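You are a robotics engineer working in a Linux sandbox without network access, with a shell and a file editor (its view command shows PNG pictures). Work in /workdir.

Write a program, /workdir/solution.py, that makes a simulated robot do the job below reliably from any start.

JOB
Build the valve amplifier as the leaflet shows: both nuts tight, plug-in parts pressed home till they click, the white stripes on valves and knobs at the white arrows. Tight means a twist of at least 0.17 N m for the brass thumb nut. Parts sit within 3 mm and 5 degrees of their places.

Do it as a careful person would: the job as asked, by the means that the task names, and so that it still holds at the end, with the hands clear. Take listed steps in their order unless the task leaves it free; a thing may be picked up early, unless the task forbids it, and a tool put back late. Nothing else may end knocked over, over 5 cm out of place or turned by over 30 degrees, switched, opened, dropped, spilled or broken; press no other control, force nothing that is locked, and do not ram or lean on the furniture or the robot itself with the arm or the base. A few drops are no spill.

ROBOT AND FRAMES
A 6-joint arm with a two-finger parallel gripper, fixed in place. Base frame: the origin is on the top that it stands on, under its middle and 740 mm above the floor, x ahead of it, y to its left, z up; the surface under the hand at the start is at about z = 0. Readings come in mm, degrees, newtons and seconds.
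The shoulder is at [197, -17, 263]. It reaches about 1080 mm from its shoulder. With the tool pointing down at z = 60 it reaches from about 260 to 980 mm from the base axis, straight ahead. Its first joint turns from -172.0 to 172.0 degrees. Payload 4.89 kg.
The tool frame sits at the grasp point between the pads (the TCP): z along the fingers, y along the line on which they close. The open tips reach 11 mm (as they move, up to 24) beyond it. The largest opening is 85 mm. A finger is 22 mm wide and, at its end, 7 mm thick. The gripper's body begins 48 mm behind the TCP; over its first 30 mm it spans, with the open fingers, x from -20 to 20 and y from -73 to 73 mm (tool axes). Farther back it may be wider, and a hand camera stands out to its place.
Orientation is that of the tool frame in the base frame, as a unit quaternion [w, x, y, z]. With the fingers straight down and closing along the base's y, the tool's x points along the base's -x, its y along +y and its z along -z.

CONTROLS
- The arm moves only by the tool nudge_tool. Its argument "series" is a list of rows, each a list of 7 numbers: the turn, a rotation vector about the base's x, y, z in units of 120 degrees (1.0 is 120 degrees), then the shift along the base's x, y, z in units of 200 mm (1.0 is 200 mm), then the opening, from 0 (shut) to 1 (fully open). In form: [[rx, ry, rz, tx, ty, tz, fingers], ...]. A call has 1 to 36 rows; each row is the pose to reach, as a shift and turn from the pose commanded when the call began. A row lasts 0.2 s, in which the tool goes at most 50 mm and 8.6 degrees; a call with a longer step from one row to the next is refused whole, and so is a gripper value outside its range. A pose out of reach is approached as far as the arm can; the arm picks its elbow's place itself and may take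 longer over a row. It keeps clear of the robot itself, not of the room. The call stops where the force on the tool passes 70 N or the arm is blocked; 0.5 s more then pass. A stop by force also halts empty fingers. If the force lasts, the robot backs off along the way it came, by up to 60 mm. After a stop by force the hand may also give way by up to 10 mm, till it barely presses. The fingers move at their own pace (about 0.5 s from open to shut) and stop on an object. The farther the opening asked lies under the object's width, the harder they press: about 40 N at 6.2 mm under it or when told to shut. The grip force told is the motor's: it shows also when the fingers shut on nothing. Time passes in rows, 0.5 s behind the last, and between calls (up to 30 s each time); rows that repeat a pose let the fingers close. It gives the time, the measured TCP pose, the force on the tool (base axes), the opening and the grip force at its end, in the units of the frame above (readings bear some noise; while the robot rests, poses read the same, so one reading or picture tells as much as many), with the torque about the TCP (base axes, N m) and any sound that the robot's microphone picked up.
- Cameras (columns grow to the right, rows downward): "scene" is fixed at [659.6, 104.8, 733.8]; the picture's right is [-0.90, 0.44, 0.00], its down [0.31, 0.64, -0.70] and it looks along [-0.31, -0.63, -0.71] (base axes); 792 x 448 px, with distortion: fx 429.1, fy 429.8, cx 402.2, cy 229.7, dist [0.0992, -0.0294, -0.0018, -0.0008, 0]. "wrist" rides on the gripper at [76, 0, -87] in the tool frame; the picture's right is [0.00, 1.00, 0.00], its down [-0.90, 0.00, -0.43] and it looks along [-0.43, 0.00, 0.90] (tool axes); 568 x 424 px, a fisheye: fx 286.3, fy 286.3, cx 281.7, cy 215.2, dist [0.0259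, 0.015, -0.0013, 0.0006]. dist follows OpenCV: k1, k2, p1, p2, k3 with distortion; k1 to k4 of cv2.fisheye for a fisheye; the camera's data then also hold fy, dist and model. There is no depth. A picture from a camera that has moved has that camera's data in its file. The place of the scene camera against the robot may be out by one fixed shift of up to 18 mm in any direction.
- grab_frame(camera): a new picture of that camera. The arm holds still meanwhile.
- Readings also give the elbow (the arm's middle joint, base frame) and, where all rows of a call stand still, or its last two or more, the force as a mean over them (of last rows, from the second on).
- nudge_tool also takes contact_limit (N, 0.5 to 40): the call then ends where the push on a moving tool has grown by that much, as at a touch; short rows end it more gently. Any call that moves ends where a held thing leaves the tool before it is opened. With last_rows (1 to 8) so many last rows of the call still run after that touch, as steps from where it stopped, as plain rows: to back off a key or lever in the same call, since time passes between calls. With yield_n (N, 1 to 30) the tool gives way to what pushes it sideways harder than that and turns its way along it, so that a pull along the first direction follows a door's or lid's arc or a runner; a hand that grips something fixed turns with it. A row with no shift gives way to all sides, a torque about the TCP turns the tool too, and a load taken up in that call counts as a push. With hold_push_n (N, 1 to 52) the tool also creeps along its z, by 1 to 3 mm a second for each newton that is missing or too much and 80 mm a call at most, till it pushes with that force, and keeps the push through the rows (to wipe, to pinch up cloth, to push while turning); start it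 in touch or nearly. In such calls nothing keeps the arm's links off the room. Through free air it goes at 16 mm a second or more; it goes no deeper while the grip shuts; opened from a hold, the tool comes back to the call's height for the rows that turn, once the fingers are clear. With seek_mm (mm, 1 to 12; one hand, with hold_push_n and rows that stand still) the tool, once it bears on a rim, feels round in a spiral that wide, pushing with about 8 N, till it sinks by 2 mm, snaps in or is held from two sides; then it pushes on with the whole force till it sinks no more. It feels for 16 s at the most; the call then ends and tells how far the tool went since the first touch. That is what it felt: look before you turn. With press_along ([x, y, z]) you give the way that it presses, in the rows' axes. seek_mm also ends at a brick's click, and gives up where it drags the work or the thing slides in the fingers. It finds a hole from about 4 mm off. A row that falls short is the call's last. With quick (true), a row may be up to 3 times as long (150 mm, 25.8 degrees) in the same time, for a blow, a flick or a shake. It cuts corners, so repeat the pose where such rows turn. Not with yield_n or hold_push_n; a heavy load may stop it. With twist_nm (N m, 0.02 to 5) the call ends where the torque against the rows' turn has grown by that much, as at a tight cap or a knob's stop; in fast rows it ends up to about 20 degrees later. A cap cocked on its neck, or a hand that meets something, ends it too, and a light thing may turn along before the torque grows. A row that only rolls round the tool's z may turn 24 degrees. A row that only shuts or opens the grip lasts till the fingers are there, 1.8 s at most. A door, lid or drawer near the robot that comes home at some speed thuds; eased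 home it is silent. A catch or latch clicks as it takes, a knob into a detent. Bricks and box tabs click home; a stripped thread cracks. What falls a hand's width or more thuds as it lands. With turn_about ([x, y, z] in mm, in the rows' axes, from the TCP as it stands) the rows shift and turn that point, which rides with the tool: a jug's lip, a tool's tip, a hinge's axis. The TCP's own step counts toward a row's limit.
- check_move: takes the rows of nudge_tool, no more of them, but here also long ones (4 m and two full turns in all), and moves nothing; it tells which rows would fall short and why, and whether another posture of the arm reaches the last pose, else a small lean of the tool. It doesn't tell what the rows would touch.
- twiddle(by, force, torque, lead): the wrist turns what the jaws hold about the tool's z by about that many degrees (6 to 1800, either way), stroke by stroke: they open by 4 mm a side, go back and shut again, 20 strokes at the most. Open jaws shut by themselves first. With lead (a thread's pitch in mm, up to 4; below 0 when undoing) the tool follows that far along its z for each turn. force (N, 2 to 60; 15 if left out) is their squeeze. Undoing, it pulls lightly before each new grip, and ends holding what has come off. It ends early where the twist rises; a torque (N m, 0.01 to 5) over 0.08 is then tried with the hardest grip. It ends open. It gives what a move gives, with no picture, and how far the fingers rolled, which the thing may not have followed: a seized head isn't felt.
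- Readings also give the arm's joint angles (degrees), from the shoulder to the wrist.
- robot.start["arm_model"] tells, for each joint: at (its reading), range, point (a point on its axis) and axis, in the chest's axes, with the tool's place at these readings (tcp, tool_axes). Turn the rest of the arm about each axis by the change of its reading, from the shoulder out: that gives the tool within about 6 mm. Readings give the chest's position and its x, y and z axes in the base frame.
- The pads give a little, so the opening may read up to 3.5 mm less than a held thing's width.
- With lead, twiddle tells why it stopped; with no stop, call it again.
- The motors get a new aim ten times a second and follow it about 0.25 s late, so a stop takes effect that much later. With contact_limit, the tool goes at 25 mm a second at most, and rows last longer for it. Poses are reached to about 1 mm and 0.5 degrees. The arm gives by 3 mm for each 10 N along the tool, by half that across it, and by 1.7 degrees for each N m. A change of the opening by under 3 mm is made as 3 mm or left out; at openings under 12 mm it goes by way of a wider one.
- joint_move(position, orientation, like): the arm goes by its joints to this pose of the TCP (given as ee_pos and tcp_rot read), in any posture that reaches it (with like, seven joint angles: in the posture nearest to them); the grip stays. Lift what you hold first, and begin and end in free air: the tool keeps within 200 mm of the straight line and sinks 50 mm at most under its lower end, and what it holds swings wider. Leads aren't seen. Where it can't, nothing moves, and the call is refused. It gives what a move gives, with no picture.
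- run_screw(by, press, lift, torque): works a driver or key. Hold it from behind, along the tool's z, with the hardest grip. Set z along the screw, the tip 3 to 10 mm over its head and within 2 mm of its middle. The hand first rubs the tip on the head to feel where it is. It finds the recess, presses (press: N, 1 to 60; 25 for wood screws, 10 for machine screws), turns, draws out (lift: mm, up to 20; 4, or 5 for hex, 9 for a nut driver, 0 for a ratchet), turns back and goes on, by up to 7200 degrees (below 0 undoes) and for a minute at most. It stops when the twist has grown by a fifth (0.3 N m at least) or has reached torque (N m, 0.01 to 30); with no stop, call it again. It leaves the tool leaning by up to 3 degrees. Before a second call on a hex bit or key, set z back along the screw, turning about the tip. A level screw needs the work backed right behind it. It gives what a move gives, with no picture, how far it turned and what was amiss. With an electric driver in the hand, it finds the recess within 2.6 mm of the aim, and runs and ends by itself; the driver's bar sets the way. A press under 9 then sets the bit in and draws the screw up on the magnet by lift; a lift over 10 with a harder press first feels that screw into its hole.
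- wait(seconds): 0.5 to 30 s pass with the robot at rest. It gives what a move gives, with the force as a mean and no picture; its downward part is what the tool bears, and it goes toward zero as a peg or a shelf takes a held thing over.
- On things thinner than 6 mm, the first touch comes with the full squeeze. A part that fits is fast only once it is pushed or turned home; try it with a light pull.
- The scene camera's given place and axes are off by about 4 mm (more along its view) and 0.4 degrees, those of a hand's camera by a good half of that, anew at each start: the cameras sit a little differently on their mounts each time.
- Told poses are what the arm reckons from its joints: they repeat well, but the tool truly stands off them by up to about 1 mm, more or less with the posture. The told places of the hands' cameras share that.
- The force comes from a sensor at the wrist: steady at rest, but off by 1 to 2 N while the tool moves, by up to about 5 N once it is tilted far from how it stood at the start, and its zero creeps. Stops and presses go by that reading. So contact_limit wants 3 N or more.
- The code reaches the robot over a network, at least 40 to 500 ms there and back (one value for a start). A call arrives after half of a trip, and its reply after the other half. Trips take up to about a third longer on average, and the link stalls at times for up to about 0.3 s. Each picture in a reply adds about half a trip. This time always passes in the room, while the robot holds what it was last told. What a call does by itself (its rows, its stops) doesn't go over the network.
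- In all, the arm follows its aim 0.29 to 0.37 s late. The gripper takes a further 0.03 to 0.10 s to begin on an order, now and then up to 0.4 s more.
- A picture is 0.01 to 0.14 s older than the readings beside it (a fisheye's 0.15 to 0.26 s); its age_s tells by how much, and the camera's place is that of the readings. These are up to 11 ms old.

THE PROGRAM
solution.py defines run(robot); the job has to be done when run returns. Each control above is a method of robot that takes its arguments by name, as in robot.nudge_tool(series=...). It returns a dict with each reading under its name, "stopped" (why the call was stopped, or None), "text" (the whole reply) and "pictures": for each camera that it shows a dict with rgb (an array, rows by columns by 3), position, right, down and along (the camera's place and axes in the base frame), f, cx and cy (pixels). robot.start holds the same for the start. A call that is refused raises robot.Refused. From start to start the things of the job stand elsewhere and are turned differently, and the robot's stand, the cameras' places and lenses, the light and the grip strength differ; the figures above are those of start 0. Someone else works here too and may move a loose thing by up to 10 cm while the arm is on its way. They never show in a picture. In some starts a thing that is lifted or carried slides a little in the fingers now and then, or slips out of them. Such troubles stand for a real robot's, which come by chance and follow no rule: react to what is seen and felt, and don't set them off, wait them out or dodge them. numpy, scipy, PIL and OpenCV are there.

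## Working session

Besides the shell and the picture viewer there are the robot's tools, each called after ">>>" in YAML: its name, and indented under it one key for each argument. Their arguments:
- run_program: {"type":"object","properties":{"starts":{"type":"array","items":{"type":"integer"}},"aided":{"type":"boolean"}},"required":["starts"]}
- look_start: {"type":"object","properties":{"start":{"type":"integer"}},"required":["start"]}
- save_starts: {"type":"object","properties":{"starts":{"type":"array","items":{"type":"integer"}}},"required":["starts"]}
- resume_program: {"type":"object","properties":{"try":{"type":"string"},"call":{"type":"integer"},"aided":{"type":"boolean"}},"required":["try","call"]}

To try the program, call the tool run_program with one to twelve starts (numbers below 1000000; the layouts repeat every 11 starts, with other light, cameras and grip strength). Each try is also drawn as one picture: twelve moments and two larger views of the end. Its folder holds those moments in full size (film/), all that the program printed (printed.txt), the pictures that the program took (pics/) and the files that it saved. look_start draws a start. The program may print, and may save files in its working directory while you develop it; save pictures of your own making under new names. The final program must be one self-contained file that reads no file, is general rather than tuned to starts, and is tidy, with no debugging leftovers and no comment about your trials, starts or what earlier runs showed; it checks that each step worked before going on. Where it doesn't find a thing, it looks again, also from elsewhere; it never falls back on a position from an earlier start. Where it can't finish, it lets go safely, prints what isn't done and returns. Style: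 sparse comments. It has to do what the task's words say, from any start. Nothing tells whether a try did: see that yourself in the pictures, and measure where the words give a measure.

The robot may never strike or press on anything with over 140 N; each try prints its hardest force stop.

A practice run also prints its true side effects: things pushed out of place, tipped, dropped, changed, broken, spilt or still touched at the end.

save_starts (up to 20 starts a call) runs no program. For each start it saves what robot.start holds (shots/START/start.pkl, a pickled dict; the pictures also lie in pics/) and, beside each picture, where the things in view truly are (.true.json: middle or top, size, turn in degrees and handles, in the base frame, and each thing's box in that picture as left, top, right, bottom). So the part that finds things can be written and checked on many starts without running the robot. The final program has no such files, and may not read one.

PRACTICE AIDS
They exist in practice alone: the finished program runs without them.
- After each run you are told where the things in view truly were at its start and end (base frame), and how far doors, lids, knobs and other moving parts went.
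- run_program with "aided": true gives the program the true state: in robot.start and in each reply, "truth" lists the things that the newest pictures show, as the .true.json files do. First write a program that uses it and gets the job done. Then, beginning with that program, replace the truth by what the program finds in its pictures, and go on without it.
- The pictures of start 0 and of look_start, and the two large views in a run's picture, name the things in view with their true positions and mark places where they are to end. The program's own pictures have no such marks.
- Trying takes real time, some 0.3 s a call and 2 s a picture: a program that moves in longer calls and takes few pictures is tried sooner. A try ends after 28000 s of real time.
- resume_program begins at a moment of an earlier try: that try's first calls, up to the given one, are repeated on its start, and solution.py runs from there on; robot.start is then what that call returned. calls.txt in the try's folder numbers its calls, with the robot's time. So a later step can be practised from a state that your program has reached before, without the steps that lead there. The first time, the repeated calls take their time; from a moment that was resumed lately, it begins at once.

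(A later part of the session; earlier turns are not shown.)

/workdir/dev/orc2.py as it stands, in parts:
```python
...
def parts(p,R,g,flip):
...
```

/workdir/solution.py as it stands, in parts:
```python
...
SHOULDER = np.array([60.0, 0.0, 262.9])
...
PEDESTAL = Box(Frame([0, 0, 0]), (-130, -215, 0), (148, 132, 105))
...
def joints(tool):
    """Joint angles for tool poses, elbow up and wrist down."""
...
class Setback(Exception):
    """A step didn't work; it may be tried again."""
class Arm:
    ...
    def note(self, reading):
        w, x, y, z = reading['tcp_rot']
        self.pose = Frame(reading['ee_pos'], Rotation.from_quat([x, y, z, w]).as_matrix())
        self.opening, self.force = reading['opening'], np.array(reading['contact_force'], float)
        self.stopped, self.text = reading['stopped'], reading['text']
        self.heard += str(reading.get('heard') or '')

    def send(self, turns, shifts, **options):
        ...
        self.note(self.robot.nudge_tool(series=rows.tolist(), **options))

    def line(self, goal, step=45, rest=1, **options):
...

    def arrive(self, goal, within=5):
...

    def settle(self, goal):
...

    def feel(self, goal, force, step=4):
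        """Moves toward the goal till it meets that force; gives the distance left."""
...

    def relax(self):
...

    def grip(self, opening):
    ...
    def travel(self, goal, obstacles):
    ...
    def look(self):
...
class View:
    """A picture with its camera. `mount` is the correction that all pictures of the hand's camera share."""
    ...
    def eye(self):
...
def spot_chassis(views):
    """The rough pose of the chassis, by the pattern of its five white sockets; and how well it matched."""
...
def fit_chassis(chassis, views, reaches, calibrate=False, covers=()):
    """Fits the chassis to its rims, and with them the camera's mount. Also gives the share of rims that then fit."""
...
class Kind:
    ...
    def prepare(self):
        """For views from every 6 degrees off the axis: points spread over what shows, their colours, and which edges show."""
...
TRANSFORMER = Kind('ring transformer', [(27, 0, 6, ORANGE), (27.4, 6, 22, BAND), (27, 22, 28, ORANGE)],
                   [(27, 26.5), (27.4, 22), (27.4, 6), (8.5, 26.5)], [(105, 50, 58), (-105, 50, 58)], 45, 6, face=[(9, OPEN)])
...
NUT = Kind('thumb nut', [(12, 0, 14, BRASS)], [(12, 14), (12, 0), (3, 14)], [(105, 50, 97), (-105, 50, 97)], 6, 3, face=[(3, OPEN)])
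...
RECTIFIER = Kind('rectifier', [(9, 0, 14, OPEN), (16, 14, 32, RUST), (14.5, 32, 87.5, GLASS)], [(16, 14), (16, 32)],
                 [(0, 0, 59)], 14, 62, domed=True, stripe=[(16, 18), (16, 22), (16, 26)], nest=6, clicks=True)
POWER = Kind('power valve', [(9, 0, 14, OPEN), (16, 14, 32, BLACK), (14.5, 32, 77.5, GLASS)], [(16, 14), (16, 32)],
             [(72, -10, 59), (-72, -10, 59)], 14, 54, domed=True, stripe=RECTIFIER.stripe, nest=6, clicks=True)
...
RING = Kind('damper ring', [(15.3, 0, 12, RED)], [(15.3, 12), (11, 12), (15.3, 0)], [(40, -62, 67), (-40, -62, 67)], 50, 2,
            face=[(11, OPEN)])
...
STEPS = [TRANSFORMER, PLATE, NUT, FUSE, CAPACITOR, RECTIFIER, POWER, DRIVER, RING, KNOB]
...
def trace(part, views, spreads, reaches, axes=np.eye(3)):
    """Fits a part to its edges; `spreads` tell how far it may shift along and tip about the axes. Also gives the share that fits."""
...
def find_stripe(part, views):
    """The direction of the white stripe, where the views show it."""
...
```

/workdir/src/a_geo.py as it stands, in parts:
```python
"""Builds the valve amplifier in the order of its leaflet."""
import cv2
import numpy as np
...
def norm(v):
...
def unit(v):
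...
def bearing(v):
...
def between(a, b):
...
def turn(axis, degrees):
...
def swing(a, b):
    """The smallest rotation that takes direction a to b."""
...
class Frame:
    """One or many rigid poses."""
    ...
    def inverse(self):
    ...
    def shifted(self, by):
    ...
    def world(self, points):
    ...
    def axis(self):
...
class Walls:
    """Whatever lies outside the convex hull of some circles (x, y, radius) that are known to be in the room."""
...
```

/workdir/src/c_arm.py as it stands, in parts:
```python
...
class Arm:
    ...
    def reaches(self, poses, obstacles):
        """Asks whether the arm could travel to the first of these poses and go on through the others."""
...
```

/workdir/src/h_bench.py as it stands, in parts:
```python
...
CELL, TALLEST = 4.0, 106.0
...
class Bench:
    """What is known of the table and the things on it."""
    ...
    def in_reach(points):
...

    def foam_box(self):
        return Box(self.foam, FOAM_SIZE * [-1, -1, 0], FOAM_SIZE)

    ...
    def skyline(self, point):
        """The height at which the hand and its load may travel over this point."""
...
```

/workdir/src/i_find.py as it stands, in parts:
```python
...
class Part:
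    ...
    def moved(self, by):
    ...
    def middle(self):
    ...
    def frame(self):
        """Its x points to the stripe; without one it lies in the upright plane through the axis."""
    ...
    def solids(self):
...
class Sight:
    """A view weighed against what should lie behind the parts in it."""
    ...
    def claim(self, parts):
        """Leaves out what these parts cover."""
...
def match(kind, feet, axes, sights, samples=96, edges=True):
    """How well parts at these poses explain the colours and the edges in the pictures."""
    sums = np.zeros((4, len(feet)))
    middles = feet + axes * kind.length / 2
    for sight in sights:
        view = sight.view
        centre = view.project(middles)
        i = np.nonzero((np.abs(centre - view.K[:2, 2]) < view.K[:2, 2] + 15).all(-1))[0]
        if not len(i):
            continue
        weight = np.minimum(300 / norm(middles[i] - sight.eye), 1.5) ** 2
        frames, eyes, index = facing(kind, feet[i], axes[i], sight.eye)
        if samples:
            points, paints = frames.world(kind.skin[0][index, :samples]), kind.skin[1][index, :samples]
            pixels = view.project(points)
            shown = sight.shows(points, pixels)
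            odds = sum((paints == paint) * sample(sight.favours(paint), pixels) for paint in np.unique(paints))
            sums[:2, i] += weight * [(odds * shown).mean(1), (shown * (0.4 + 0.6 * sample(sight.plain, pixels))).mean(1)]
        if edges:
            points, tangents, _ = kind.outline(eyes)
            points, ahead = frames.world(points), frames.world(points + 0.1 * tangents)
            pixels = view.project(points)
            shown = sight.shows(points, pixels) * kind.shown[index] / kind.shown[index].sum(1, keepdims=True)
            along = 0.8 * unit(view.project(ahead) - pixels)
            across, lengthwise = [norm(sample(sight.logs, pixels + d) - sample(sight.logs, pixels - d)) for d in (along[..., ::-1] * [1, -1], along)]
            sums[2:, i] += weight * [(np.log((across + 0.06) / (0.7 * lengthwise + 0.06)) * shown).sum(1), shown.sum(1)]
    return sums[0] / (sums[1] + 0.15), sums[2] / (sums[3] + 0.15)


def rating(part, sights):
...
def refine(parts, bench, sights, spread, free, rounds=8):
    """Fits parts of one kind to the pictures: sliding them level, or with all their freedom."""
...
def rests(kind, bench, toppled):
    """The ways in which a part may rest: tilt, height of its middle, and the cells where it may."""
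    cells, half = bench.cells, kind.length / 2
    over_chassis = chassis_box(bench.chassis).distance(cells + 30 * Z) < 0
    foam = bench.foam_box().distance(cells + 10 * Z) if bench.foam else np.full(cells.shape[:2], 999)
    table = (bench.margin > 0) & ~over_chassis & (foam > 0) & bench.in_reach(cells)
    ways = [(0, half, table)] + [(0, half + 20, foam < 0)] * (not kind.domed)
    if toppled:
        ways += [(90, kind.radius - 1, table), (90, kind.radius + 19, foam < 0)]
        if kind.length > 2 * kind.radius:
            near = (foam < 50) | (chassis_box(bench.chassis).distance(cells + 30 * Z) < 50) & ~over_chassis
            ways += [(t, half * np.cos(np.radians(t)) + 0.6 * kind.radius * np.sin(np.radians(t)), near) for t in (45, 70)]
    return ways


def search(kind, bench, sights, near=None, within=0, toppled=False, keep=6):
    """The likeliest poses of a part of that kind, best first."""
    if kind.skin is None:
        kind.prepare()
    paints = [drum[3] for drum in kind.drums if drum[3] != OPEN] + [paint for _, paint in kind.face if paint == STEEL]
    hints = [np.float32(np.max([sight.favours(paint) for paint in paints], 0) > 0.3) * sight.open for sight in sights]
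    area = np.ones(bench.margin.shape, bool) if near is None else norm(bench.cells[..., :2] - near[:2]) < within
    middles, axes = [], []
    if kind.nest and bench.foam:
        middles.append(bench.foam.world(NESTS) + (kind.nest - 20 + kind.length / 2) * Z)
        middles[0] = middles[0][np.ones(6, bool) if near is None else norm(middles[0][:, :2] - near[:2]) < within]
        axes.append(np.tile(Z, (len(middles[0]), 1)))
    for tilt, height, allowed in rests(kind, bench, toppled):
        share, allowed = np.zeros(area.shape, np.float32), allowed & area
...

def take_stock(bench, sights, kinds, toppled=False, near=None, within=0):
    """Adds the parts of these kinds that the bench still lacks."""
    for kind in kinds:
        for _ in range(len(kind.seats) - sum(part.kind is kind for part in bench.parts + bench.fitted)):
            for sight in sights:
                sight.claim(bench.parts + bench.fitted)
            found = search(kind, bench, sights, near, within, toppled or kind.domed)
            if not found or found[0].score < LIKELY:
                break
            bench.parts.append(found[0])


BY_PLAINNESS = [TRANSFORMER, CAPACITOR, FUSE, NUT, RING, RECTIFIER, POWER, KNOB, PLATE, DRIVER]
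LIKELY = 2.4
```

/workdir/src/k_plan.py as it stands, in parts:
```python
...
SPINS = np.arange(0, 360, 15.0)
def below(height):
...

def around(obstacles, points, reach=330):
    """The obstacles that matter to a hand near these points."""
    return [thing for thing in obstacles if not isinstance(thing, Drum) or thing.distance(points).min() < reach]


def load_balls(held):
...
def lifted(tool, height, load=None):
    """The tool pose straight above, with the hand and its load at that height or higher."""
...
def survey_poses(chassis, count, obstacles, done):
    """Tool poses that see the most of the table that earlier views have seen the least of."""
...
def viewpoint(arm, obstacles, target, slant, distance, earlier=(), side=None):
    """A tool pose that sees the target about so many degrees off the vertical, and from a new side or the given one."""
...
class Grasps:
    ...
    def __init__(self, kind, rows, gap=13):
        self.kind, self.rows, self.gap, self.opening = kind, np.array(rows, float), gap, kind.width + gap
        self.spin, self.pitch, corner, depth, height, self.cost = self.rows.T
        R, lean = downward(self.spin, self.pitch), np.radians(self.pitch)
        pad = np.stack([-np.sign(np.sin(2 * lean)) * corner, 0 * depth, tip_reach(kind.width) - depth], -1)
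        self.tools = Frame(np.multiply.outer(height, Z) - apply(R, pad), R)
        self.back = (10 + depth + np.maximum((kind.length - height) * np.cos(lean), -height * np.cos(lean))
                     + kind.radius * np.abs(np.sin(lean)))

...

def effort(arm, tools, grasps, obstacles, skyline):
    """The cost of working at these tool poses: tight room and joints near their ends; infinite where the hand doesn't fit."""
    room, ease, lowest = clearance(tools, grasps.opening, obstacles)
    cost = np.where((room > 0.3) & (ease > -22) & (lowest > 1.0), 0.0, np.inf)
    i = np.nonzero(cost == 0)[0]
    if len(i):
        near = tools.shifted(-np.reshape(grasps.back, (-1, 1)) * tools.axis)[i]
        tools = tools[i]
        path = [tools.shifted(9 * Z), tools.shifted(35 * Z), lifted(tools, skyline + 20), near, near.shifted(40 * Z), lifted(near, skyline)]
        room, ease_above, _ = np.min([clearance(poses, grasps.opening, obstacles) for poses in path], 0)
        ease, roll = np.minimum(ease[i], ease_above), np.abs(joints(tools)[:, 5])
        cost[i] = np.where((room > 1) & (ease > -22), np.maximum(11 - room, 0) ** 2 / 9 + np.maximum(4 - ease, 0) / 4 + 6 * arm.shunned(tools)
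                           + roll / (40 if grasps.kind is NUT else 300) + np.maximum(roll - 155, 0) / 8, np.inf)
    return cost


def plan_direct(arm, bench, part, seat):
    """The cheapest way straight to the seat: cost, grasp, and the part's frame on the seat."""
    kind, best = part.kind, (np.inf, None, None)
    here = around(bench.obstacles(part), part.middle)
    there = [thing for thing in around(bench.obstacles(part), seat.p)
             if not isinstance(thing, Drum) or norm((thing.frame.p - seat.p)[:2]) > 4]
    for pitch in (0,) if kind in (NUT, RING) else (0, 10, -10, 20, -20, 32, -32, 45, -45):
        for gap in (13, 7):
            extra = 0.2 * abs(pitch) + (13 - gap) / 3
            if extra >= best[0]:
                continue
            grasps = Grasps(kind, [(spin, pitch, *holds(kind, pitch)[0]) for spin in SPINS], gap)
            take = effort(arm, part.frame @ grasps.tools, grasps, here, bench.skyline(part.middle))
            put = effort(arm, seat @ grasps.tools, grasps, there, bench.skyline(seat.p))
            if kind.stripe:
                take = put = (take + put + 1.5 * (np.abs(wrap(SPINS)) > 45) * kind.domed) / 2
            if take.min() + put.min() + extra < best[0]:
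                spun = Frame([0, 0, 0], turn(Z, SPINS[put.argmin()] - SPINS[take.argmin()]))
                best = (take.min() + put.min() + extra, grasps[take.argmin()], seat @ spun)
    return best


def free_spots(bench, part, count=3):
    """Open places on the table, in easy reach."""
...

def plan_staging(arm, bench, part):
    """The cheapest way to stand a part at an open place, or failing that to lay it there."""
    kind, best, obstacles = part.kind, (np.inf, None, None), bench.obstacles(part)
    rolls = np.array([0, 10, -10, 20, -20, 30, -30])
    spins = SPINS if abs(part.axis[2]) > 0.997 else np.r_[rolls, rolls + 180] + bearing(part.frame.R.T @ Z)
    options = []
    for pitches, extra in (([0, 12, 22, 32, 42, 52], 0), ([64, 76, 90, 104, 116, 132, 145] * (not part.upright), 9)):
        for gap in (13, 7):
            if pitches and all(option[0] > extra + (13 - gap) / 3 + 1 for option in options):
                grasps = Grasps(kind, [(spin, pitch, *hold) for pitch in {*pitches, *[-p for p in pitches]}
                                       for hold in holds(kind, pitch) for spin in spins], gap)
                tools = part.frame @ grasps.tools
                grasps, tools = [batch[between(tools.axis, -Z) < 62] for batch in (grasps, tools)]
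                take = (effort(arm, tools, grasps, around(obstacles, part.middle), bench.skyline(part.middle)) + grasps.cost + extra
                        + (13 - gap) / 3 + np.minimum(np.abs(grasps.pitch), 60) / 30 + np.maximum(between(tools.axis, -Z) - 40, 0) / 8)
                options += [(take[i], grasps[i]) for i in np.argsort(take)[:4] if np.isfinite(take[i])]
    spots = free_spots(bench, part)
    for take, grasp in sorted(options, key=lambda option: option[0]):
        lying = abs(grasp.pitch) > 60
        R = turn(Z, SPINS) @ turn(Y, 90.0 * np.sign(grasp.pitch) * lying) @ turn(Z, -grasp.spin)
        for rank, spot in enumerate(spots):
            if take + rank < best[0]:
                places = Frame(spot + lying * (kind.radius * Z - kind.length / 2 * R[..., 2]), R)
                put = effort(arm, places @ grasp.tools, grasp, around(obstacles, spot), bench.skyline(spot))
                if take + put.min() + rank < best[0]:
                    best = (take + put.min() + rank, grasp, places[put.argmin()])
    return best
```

```bash
cd /workdir; df -h . | tail -1; ls runs/012_start0/pics | head -5; cat runs/012_start0/pics/003_wrist.json 2>/dev/null | head -c 700; echo; python3 - <<'E'
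def sub(f,a,b,cnt=1):
    s=open(f).read(); assert a in s,(f,a); open(f,'w').write(s.replace(a,b,cnt))
f='src/k_plan.py'
sub(f,'''def around(obstacles, points, reach=330):
    """The obstacles that matter to a hand near these points."""
    return [thing for thing in obstacles if not isinstance(thing, Drum) or thing.distance(points).min() < reach]
''','''def around(obstacles, point, reach=330):
    """The obstacles that matter to a hand near this point, without those that stand right under or over it."""
    return [thing for thing in obstacles if not isinstance(thing, Drum) or 4 < norm((thing.frame.p - point)[:2]) < reach]
''')
sub(f,'''    here = around(bench.obstacles(part), part.middle)
    there = [thing for thing in around(bench.obstacles(part), seat.p)
             if not isinstance(thing, Drum) or norm((thing.frame.p - seat.p)[:2]) > 4]
''','''    here, there = [around(bench.obstacles(part), point) for point in (part.middle, seat.p)]
''')
s=open(f).read(); i=s.index("    spots = free_spots(bench, part)\n    for take")
s=s[:i]+'''    for take, grasp in sorted(options, key=lambda option: option[0]):
        if take < best[0]:
            put, place = plan_aside(arm, bench, part, grasp)
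            best = min(best, (take + put, grasp, place), key=lambda plan: plan[0])
    return best


'''
s=s.replace('''def plan_staging(''','''def plan_aside(arm, bench, part, grasp):
    """Where to set down a part in this grasp: the cost and the part's frame there."""
    kind, lying, best = grasp.kind, abs(grasp.pitch) > 60, (np.inf, None)
    R = turn(Z, SPINS) @ turn(Y, 90.0 * np.sign(grasp.pitch) * lying) @ turn(Z, -grasp.spin)
    for rank, spot in enumerate(free_spots(bench, part)):
        if rank < best[0]:
            places = Frame(spot + lying * (kind.radius * Z - kind.length / 2 * R[..., 2]), R)
            put = effort(arm, places @ grasp.tools, grasp, around(bench.obstacles(part), spot), bench.skyline(spot)) + rank
            best = min(best, (put.min(), places[put.argmin()]), key=lambda plan: plan[0])
    return best


def plan_staging(''')
s=s.replace("        self.back = (10 + depth","        self.back = (10 + depth").replace('''def effort(''','''def approach(tool, grasp, skyline):
    """The poses by which the open hand comes to a tool pose."""
    near = tool.shifted(-np.multiply(grasp.back, tool.axis.T).T)
    return [lifted(near, skyline), near, tool]


def effort(''')
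s=s.replace('''        near = tools.shifted(-np.reshape(grasps.back, (-1, 1)) * tools.axis)[i]
        tools = tools[i]
        path = [tools.shifted(9 * Z), tools.shifted(35 * Z), lifted(tools, skyline + 20), near, near.shifted(40 * Z), lifted(near, skyline)]
''','''        over, near, tools = [poses[i] for poses in approach(tools, grasps, skyline)]
        path = [tools.shifted(9 * Z), tools.shifted(35 * Z), lifted(tools, skyline + 20), near, near.shifted(40 * Z), over]
''')
open(f,'w').write(s)
f='src/i_find.py'
sub(f,"table = (bench.margin > 0) & ~over_chassis & (foam > 0) & bench.in_reach(cells)","table = (bench.margin > 0) & ~over_chassis & (foam > 0) & bench.in_reach(cells) & (PEDESTAL.distance(cells) > 0)")
s=open(f).read(); i=s.index('def take_stock'); j=s.index('BY_PLAINNESS')
s=s[:i]+'''def tell_apart(part, sights):
    """The rectifier and a power valve differ only in their bases and lengths."""
    if part.kind not in (RECTIFIER, POWER):
        return part
    return max([Part(kind, part.foot, part.axis, part.score, part.stripe) for kind in (RECTIFIER, POWER)], key=lambda twin: rating(twin, sights))


def take_stock(bench, sights, kinds, toppled=False, near=None, within=0):
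    """Adds the parts of these kinds that the bench still lacks."""
    for kind in kinds:
        while bench.lacks(kind):
            for sight in sights:
                sight.claim(bench.parts + bench.fitted)
            found = search(kind, bench, sights, near, within, toppled or kind.domed)
            found = [tell_apart(part, sights) for part in found if part.score > LIKELY]
            found = [part for part in found if bench.lacks(part.kind)]
            if not found:
                break
            bench.parts.append(found[0])


'''+s[j:]
s=s.replace("    if kind.skin is None:\n        kind.prepare()\n","").replace("    sums = np.zeros((4, len(feet)))\n","    if kind.skin is None:\n        kind.prepare()\n    sums = np.zeros((4, len(feet)))\n")
open(f,'w').write(s)
sub('src/h_bench.py',"    def foam_box(self):","""    def lacks(self, kind):
        return sum(part.kind is kind for part in self.parts + self.fitted) < len(kind.seats)

    def foam_box(self):""")
E
cat > src/m_job.py <<'E'
# ---------------------------------------------------------------- the job

SLIDE, TUMBLE = np.array([5, 5, 0.01, 0.01, 0.01, 0.01]), np.array([5, 5, 3, 5, 5, 5])


class Builder:
    def __init__(self, robot):
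        self.robot, self.arm, self.bench = robot, Arm(robot), None
        self.overview, self.held, self.grasp = [], None, None

    # ------------------------------------------------------------ looking

    def obstacles(self):
        return self.bench.obstacles() + [below(TALLEST)]

    def survey(self, chassis, count, obstacles):
        poses = survey_poses(chassis, count, obstacles, self.overview)
        self.arm.asked = 85
        while poses:
            nearest = np.argmin([norm((joints(pose) - joints(self.arm.pose)) * [2, 1, 1, 1, 1, 1]) for pose in poses])
            with suppress(Setback):
                self.arm.travel(poses.pop(nearest), obstacles)
            self.overview.append(self.arm.look())

    def look_at(self, target, slant, distance, earlier=(), side=None, without=None):
        self.arm.asked = 85
        for _ in range(3):
            pose = viewpoint(self.arm, self.bench.obstacles(without), target, slant, distance, earlier, side)
            with suppress(Setback):
                self.arm.travel(pose, self.obstacles())
                break
            log('look failed', pose.p, self.arm.text)  #dbg
            self.arm.failed.append(pose)
        return self.arm.look()

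    def sight(self, view, without=None):
        sight = Sight(view, self.bench)
        sight.claim([part for part in self.bench.parts + self.bench.fitted if part is not without])
        return sight

    def get_bearings(self):
        arm = self.arm
        arm.line(Frame([*arm.pose.p[:2], max(345, arm.pose.p[2])], arm.pose.R))
        chassis, score = spot_chassis([View(self.robot.start['pictures']['scene'])])
        self.survey(chassis, 14, [below(275), Walls([(*SHOULDER[:2], 260), (*chassis.p[:2], 500)])])
        nearest = sorted(self.overview, key=lambda view: between(unit(chassis.p - view.eye.p), view.eye.axis))
        chassis, score = spot_chassis(nearest[:4])
        chassis, _ = fit_chassis(chassis, self.overview, (5, 3))
        chassis, share = fit_chassis(chassis, self.overview, (3, 2, 1.5), calibrate=True)
        self.bench = Bench(chassis, self.overview)
        take_stock(self.bench, [Sight(view, self.bench) for view in self.overview], BY_PLAINNESS)
        log('stock', len(self.bench.parts), *[show(part) for part in self.bench.parts])  #dbg
        self.measure_chassis()

    def measure_chassis(self):
        views = []
        for slant, distance in ((18, 165), (18, 165), (18, 165), (18, 165), (40, 190), (40, 190)):
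            views.append(self.look_at(self.bench.chassis.world([0, -5, 70]), slant, distance, views))
        chassis, share = fit_chassis(self.bench.chassis, views + self.overview, (4, 2, 1.5), calibrate=True)
        log('chassis', chassis.p, bearing(chassis.R[:, 0]), share, View.mount)  #dbg
        self.bench.chassis = chassis

    def hunt(self, kind, near=None):
        """Looks for a missing part round the place where it was, or all over the table."""
        views = []
        if near is None:
            self.survey(self.bench.chassis, 7, self.bench.obstacles() + [below(200)])
        else:
            for _ in range(3):
                views.append(self.look_at(near * [1, 1, 0], 28, 310, views))
        take_stock(self.bench, [Sight(view, self.bench) for view in views or self.overview], [kind], True, near, 210)
        log('hunt', kind.name, near, *[show(part) for part in self.bench.parts if part.kind is kind])  #dbg

    def study(self, part):
        """The part as it shows from close by, or None where it isn't there."""
        kind, sights, views, seen = part.kind, [], [], part
        for _ in range(5):
            slant = 46 if kind.domed and kind.stripe and part.upright else 27
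            views.append(self.look_at(seen.middle, slant, 190, views, without=part))
            sight = self.sight(views[-1], part)
            guess = refine([seen], self.bench, sights + [sight], 2.5, not part.upright)[0]
            if rating(guess, [sight]) < LIKELY:
                log('study misses', show(guess), rating(guess, [sight]))  #dbg
                if len(views) - len(sights) > 1:
                    return None
                continue
            sights.append(sight)
            good = [sight.view for sight in sights]
            seen, share = trace(tell_apart(guess, sights), good, SLIDE if part.upright else TUMBLE, (3, 1.5))
            if kind.stripe and part.upright:
                seen.stripe = find_stripe(seen, good)
            log('study', show(seen), rating(guess, [sight]), share, None if seen.stripe is None else bearing(seen.stripe))  #dbg
            if seen.stripe is not None or len(sights) >= (3 if not part.upright else 5 if kind.stripe else 1):
                break
        return seen

    def locate(self, kind):
        bench = self.bench
        for _ in range(7):
            loose = [part for part in bench.parts if part.kind is kind]
            if not loose:
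                self.hunt(kind)
                continue
            part = min(loose, key=lambda part: norm(part.middle - self.arm.pose.p) + 500 * (not part.upright))
            seen = self.study(part)
            bench.parts.remove(part)
            if seen is None:
                self.hunt(kind, part.middle)
                continue
            bench.parts.append(seen)
            if seen.kind is kind:
                return seen
        raise Setback(f'no {kind.name} in sight')

    # ------------------------------------------------------------ handling

    def plan(self, part, seat, staged):
        """A grasp that the arm can reach, the place to bring the part to, and whether that is its seat."""
        arm, bench = self.arm, self.bench
        for _ in range(8):
            ready = part.upright and (part.stripe is not None or not part.kind.stripe)
            straight = plan_direct(arm, bench, part, seat) if ready else (np.inf, None, None)
            aside = plan_staging(arm, bench, part) if straight[0] > 5 + 10 * staged else (np.inf, None, None)
            direct = straight[0] < aside[0] + 4
            cost, grasp, place = straight if direct else aside
            if grasp is None:
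                break
            log('plan', direct, cost, grasp.rows, grasp.gap, place.p, joints(part.frame @ grasp.tools), joints(place @ grasp.tools))  #dbg
            if arm.reaches(approach(part.frame @ grasp.tools, grasp, bench.skyline(part.middle)), self.obstacles()):
                return grasp, place, direct
            arm.failed += [part.frame @ grasp.tools] * 2
        raise Setback(f'no way to take the {part.kind.name}')

    def pick(self, part, grasp):
        arm, kind, bench = self.arm, part.kind, self.bench
        over, near, tool = approach(part.frame @ grasp.tools, grasp, bench.skyline(part.middle))
        arm.asked = grasp.opening
        arm.travel(over, self.obstacles())
        self.grasp = grasp
        arm.line(near, 25)
        arm.arrive(near)
        view = arm.look()
        seen, share = trace(part, [view], SLIDE / 2, (3, 1.5))
        score = rating(seen, [self.sight(view, part)])
        log('near', show(seen), seen.foot - part.foot, score, share)  #dbg
        if score < LIKELY - 0.8:
            raise Setback(f'the {kind.name} has been moved')
        if part.upright:
            part.foot = seen.foot
        _, near, tool = approach(part.frame @ grasp.tools, grasp, 0)
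        arm.settle(near)
        if arm.feel(tool, 6, 5) > 2.5:
            arm.failed.append(tool)
            raise Setback('the fingers met something')
        arm.settle(tool)
        arm.grip(kind.width - 3 if kind is RING else 0)
        log('grip', arm.opening, arm.force, arm.pose.p - tool.p)  #dbg
        held = part.moved(arm.pose.inverse())
        held = held.moved(Frame([0, 0, 0], swing(held.axis, unit(held.axis * [1, 0, 1]))))
        held.foot[1] = 0
        if not self.grips(kind):
            arm.failed.append(tool)
            raise Setback(f'the grip on the {kind.name} is wrong')
        bench.parts.remove(part)
        self.held, arm.load = held, load_balls(held)
        arm.line(arm.pose.shifted(20 * Z), 6, rest=0)
        self.check_hold()
        arm.line(lifted(arm.pose, bench.skyline(part.middle), arm.load), 25)
        self.check_hold()

    def grips(self, kind):
        return abs(self.arm.opening - kind.width) < (1.8 if kind is RING else 3.2)

    def check_hold(self):
        if not self.grips(self.held.kind):
            raise Setback(f'the {self.held.kind.name} slipped out')

    def measure_hold(self, view):
        """The held part's pose in the hand as this view shows it."""
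        seen, share = trace(self.held.moved(view.tool), [view], np.array([2, 1, 0.3, 0.1, 1, 0.01]), (3, 1.5), view.tool.R)
        stripe = find_stripe(seen, [view]) if seen.kind.stripe and seen.stripe is not None else None
        log('hold', show(self.held.moved(view.tool)), 'seen', seen.moved(view.tool.inverse()).foot - self.held.foot, view.tool.R.T @ seen.axis - self.held.axis, share, None if stripe is None else np.cross(seen.stripe, stripe) @ seen.axis * 57)  #dbg
        return seen.moved(view.tool.inverse()), share

    def tool_for(self, place):
        """The tool pose that puts the held part at that frame."""
        wanted = place @ self.grasp.tools
        R = swing(wanted.R @ self.held.axis, place.axis) @ wanted.R
        if self.held.stripe is not None and place.axis[2] > 0.99 and place.p[2] > 30:
            R = turn(Z, bearing(place.R[:, 0]) - bearing(R @ self.held.stripe)) @ R
        return Frame(place.p - R @ self.held.foot, R)

    def carry(self, place, gap):
        """Brings the held part that far above a place."""
        arm = self.arm
        first, share = self.measure_hold(arm.look())
        arm.travel(lifted(self.tool_for(place).shifted(gap * Z), self.bench.skyline(place.p), arm.load), self.obstacles())
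        self.check_hold()
        arm.line(self.tool_for(place).shifted(gap * Z), 20)
        self.check_hold()
        arm.arrive(self.tool_for(place).shifted(gap * Z))
        view = arm.look()
        second, share = self.measure_hold(view)
        local, share = fit_chassis(self.bench.chassis, [view], (3, 1.5), covers=[solid for part in self.bench.fitted + [self.held.moved(view.tool)] for solid in part.solids()])  #dbg
        log('local', view.tool.R.T @ (local.world(self.bench.chassis.local(place.p)) - place.p), share)  #dbg
        arm.settle(self.tool_for(place).shifted(gap * Z))

    def let_go(self):
        arm, grasp = self.arm, self.grasp
        arm.relax()
        self.held = arm.load = self.grasp = None
        arm.grip(grasp.opening)
        over, near, _ = approach(arm.pose, grasp, self.bench.skyline(arm.pose.p))
        arm.line(near, 12, rest=0)
        arm.line(over, 25)

    def set_down(self, place):
        self.carry(place, 14)
        left = self.arm.feel(self.tool_for(place).shifted(-7 * Z), 3.5, 2)
        log('set down', left - 7, self.arm.force)  #dbg
        self.bench.parts.append(Part(self.held.kind, place.p, place.axis))
        self.let_go()

    def insert(self, seat):
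        arm, kind = self.arm, self.held.kind
        self.carry(seat, kind.mouth + 6)
        goal, arm.heard = self.tool_for(seat), ''

        def left():
            log('  at', goal.R.T @ (arm.pose.p - goal.p), arm.force, arm.heard, str(arm.stopped)[:70])  #dbg
            return arm.pose.p[2] - goal.p[2]

        arm.feel(goal.shifted(-2 * Z), 4, 3)
        if left() > 1.5 and kind is not NUT:
            arm.feel(goal.shifted(-4 * Z), 10, 2)
        if left() > kind.mouth - (1.0 if kind is NUT else 2.5) and kind is not RING:
            arm.send(np.zeros((6, 3)), np.zeros((6, 3)), hold_push_n=8, seek_mm=3.5, press_along=[0, 0, -1])
            log('SEEK')  #dbg
            arm.relax()
            self.check_hold()
            if left() > kind.mouth - (1.0 if kind is NUT else 2.5):
                raise Setback(f'the {kind.name} does not go in')
        if kind is NUT:
            self.tighten()
        elif kind.clicks:
            for force in (27, 38):
                if 'snap' not in arm.heard:
                    arm.feel(arm.pose.shifted(-(left() + 3 + 0.32 * force) * Z), force, 1.2)
        log('IN', kind.name, left(), arm.heard)  #dbg
        self.let_go()

    def tighten(self):
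        arm = self.arm
        for _ in range(2):
            arm.note(self.robot.twiddle(by=1800, lead=1.0, torque=0.23, force=15))
            log('twiddle', arm.text)  #dbg
            if arm.stopped:
                break

    def recover(self):
        """Gets the hand empty and clear after a setback."""
        arm, held = self.arm, self.held
        if held and self.grips(held.kind):
            with suppress(Setback):
                arm.relax()
                arm.line(lifted(arm.pose, self.bench.skyline(arm.pose.p), arm.load), 12)
                place = plan_aside(arm, self.bench, None, self.grasp)[1]
                if place:
                    self.set_down(place)
        held, where = self.held, arm.pose.p
        if self.grasp:
            self.let_go()
        if held:
            self.hunt(held.kind, where)

    def fit(self, kind, spot):
        bench, staged = self.bench, 0
        for _ in range(7):
            try:
                part = self.locate(kind)
                seat = bench.chassis @ Frame(spot, turn(Z, -90.0))
                grasp, place, direct = self.plan(part, seat, staged)
                self.pick(part, grasp)
                if direct:
                    self.insert(place)
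                    bench.fitted.append(Part(kind, seat.p))
                    view = self.arm.look()  #dbg
                    seen, share = trace(bench.fitted[-1], [view], np.array([0.3, 0.3, 3, 0.1, 0.1, 0.1]), (4, 2))  #dbg
                    log('after', show(seen), seen.foot - seat.p, share, rating(seen, [self.sight(view, bench.fitted[-1])]))  #dbg
                    return
                self.set_down(place)
                staged += 1
            except Setback as setback:
                log('SETBACK', setback, self.arm.text)  #dbg
                self.recover()
        raise Setback(f'the {kind.name} is not fitted')

    def build(self):
        self.get_bearings()
        for kind in STEPS:
            for spot in kind.seats:
                self.fit(kind, spot)


def run(robot):
    builder = Builder(robot)
    try:
        builder.build()
    except Setback as setback:
        print(f'Not finished: {setback}.')
E
sed -i 's/^import cv2/from contextlib import suppress\n\nimport cv2/' src/a_geo.py
cat > dev/z_dev.py <<'E'


import json, traceback, time, pickle
np.set_printoptions(suppress=True, precision=2, linewidth=200)
DEV = dict(clock=0, truth=None, n=0, looks=[], calls=0)
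def log(*a):
    print(f"{DEV['clock']:.0f}s #{DEV['calls']}", *[f'{x:.2f}' if isinstance(x, (float, np.floating)) else x for x in a], flush=True)
def show(p):
    s = f"<{p.kind.name[:5]} {p.middle.round(1)} s{p.score:.1f}" + ('' if p.upright else f' ax{p.axis.round(2)}')
    T = [t for t in DEV['truth'] or [] if p.kind.name.split()[0][:5] in t['name'] and (p.kind is not TRANSFORMER or 'transf' in t['name'])]
    if T:
        t = min(T, key=lambda t: norm(p.middle - t['centre'])); d = t['centre'] - p.middle
        if norm(d) < 25: s += f" T{d.round(1)}" + (f" y{t['yaw'] - 90:.0f}" if p.kind.stripe else '') + (f" t{t['tilt']}" if t['tilt'] else '')
    return s + '>'
class Spy:
    def __init__(s, r): s.r = r; s.start = r.start; s.Refused = r.Refused
    def __getattr__(s, n):
        def f(**k):
            d = getattr(s.r, n)(**k); DEV['calls'] += 1
            DEV['clock'] = d.get('clock', DEV['clock'])
            if n == 'grab_frame':
                DEV['truth'] = d.get('truth')
                DEV['looks'].append(dict(call=DEV['calls'], p=d.get('ee_pos'), q=d.get('tcp_rot'), o=d.get('opening'), truth=d.get('truth'), mount=View.mount.tolist(), last=DEV.get('last')))
            elif 'ee_pos' in d: DEV['last'] = (d['ee_pos'], d['tcp_rot'], d['opening'])
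            if n == 'check_move' and 'would fall short' in d['text']: log('check:', d['text'][:200])
            if d.get('heard') and d['heard'] != 'snap': log('HEARD', d['heard'])
            return d
        return f
_run = run
def run(robot):
    DEV['truth'] = robot.start.get('truth')
    try: _run(Spy(robot))
    except Exception: traceback.print_exc(file=__import__('sys').stdout)
    json.dump(DEV['looks'], open('looks.json', 'w'), default=lambda x: np.asarray(x).tolist())
    log('END cpu', time.process_time())
    print('\n' * 40)
E
cat > mk.sh <<'E'
#!/bin/sh
cd /workdir
if [ "$1" = final ]; then cat src/[a-y]_*.py | grep -v '#dbg$' > solution.py; else cat src/[a-y]_*.py dev/z_dev.py > solution.py; fi
python3 -c "import solution" && wc -l solution.py
E
chmod +x mk.sh; ./mk.sh; python3 -m pyflakes solution.py 2>&1 | head
```

```text
/dev/vda        252G  2.0G   80G   3% /
000_scene.json
000_scene.png
000_wrist.json
000_wrist.png
003_wrist.json
{"position": [-10.9, -693.3, 433.0], "right": [-0.0072, 1.0, -0.0014], "down": [0.9026, 0.0071, 0.4304], "along": [0.4304, 0.0018, -0.9026], "f": 286.3, "cx": 281.7, "cy": 215.2, "fy": 286.3, "dist": [0.0259, 0.015, -0.0013, 0.0006], "model": "fisheye", "age_s": 0.227}
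1629 solution.py
python3.13: No module named pyflakes
```

>>> run_program:
  starts: [0]
  aided: true

```text
start 0: the program ran to its end; ended at 1468 s after 716 calls; force stops 0; side effects: none; picture: runs/013_start0/film.png
truly, at the start (base frame, mm): amplifier chassis middle [371.0, -625.0, 52.0], turned -177.0 degrees; ring transformer middle [190.0, -965.0, 14.0], turned -25.0 degrees; clamp plate middle [140.0, -522.0, 6.0], turned -172.0 degrees; ring transformer middle [89.0, -858.0, 14.0], turned -10.0 degrees; clamp plate middle [112.0, -644.0, 6.0], turned -136.0 degrees; red damper ring middle [493.0, -166.0, 6.0], turned -84.0 degrees; red damper ring middle [221.0, -481.0, 6.0], turned 99.0 degrees; brass thumb nut middle [429.0, -784.0, 7.0], turned -50.0 degrees; brass thumb nut middle [238.0, -785.0, 7.0], turned -158.0 degrees; power valve middle [297.0, -472.0, 46.0], turned 20.0 degrees; driver valve middle [255.0, -374.0, 29.0], turned 103.0 degrees; blue capacitor middle [367.0, -868.0, 23.0], turned -78.0 degrees; black knob middle [351.0, -237.0, 9.0], turned 80.0 degrees; power valve middle [209.0, -422.0, 46.0], turned -73.0 degrees; driver valve middle [255.0, -265.0, 42.0], turned 90.0 degrees; blue capacitor middle [219.0, -876.0, 23.0], turned -107.0 degrees
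truly, at the end (base frame, mm): amplifier chassis middle [371.0, -624.0, 52.0], turned -177.0 degrees; ring transformer middle [479.0, -670.0, 72.0], turned -26.0 degrees; clamp plate middle [269.0, -681.0, 92.0], turned -176.0 degrees; ring transformer middle [269.0, -680.0, 72.0], turned 23.0 degrees; clamp plate middle [478.0, -671.0, 92.0], turned -117.0 degrees; red damper ring middle [408.0, -562.0, 73.0], turned -108.0 degrees; red damper ring middle [328.0, -566.0, 73.0], turned 109.0 degrees; brass thumb nut middle [269.0, -681.0, 104.0], turned -82.0 degrees; brass thumb nut middle [478.0, -670.0, 104.0], turned 93.0 degrees; power valve middle [299.0, -619.0, 105.0], turned -178.0 degrees; driver valve middle [328.0, -566.0, 89.0], turned 94.0 degrees; blue capacitor middle [331.0, -686.0, 81.0], turned -45.0 degrees; black knob middle [253.0, -571.0, 70.0], turned -174.0 degrees; power valve middle [442.0, -612.0, 105.0], turned -177.0 degrees; driver valve middle [408.0, -562.0, 89.0], turned 94.0 degrees; blue capacitor middle [417.0, -682.0, 81.0], turned -43.0 degrees
old <knob [ 253.7 -574.2   88.6] s6.6 T[0.3 0.2 0.4] y-266> seen [-0.16  0.25  0.01] [-0. -0. -0.] 0.47 None
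1396s #676 local [-0.  0.  0.] None
1400s #679   at [  0.44  -0.12 -11.8 ] [-0.7  0.4  0.6]  stopped in row 5: the force on the tool changed by as much as was aske
1402s #680   at [  0.49  -0.03 -11.7 ] [-0.3  0.6  1. ]  stopped in row 4: the force on the tool changed by as much as was aske
1406s #681 SEEK
1406s #681   at [ 1.99  1.44 -1.29] [-0.4  0.3  1.1]  stopped in row 6: it sank and bears again, or is held from two sides; 
1406s #681   at [ 1.99  1.44 -1.29] [-0.4  0.3  1.1]  stopped in row 6: it sank and bears again, or is held from two sides; 
1410s #682   at [1.62 2.07 2.5 ] [-1.   6.3 22.1] snap None
1410s #682 IN knob -2.50 snap
1416s #687 after <knob [ 253.7 -573.5   66.5] s0.0 T[-0.7  2.5  3.5] y-264> [ 0.28  0.53 -3.51] 0.39 -1.19
1421s #689 study <knob [ 360.6 -143.9    9. ] s6.6> 6.62 0.76 -68.93
1421s #689 plan True 2.56 [150.    10.     2.     0.     6.06   0.  ] 13 [ 483.11 -561.18   61.  ] [-55.16  19.31 148.62 160.67  83.1   43.32] [ -60.96   41.35   90.74  137.74   98.26 -124.57]
1421s #690 check: would fall short: row 13, 14, 15, 16 (row 13: joint 6 at its end (1 is at the shoulder); short by 1.0 mm and 139.0 degrees; another posture of the arm reaches the last pose)
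1421s #690 plan True 2.57 [165.    10.     2.     0.     6.06   0.  ] 13 [ 483.11 -561.18   61.  ] [-53.55  19.34 146.96 157.65  84.96  29.99] [ -61.62   40.71   92.69  141.08   96.43 -140.26]
1431s #695 near <knob [ 360.7 -143.4    9. ] s6.6> [ 0.14  0.53 -0.  ] 7.49 0.77
1440s #701 grip 27.70 [-0.4  0.2  0.7] [ 0.13 -0.72  0.29]
1444s #704 hold <knob [ 360.4 -143.2  139. ] s6.6> seen [-0.1   0.33 -0.03] [ 0.01 -0.    0.  ] 0.85 -1.82
1452s #707 hold <knob [ 483.2 -561.6   88.6] s6.6> seen [-1.29 -0.37 -0.14] [0. 0. 0.] 0.64 -5.48
1452s #707 local [0. 0. 0.] None
1458s #710   at [ 0.67  0.   -1.3 ] [-0.5 -0.3  1.5]  stopped in row 9: the force on the tool changed by as much as was aske
1458s #710   at [ 0.67  0.   -1.3 ] [-0.5 -0.3  1.5]  stopped in row 9: the force on the tool changed by as much as was aske
1458s #710   at [ 0.67  0.   -1.3 ] [-0.5 -0.3  1.5]  stopped in row 9: the force on the tool changed by as much as was aske
1461s #711   at [0.48 0.55 1.61] [-5.2  5.8 23.2] snap None
1461s #711 IN knob -1.50 snap
1468s #716 after <knob [ 483.2 -560.8   70.4] s0.0> [0.1  0.41 0.37] 0.44 -0.15
1468s #716 END cpu 51.11
```

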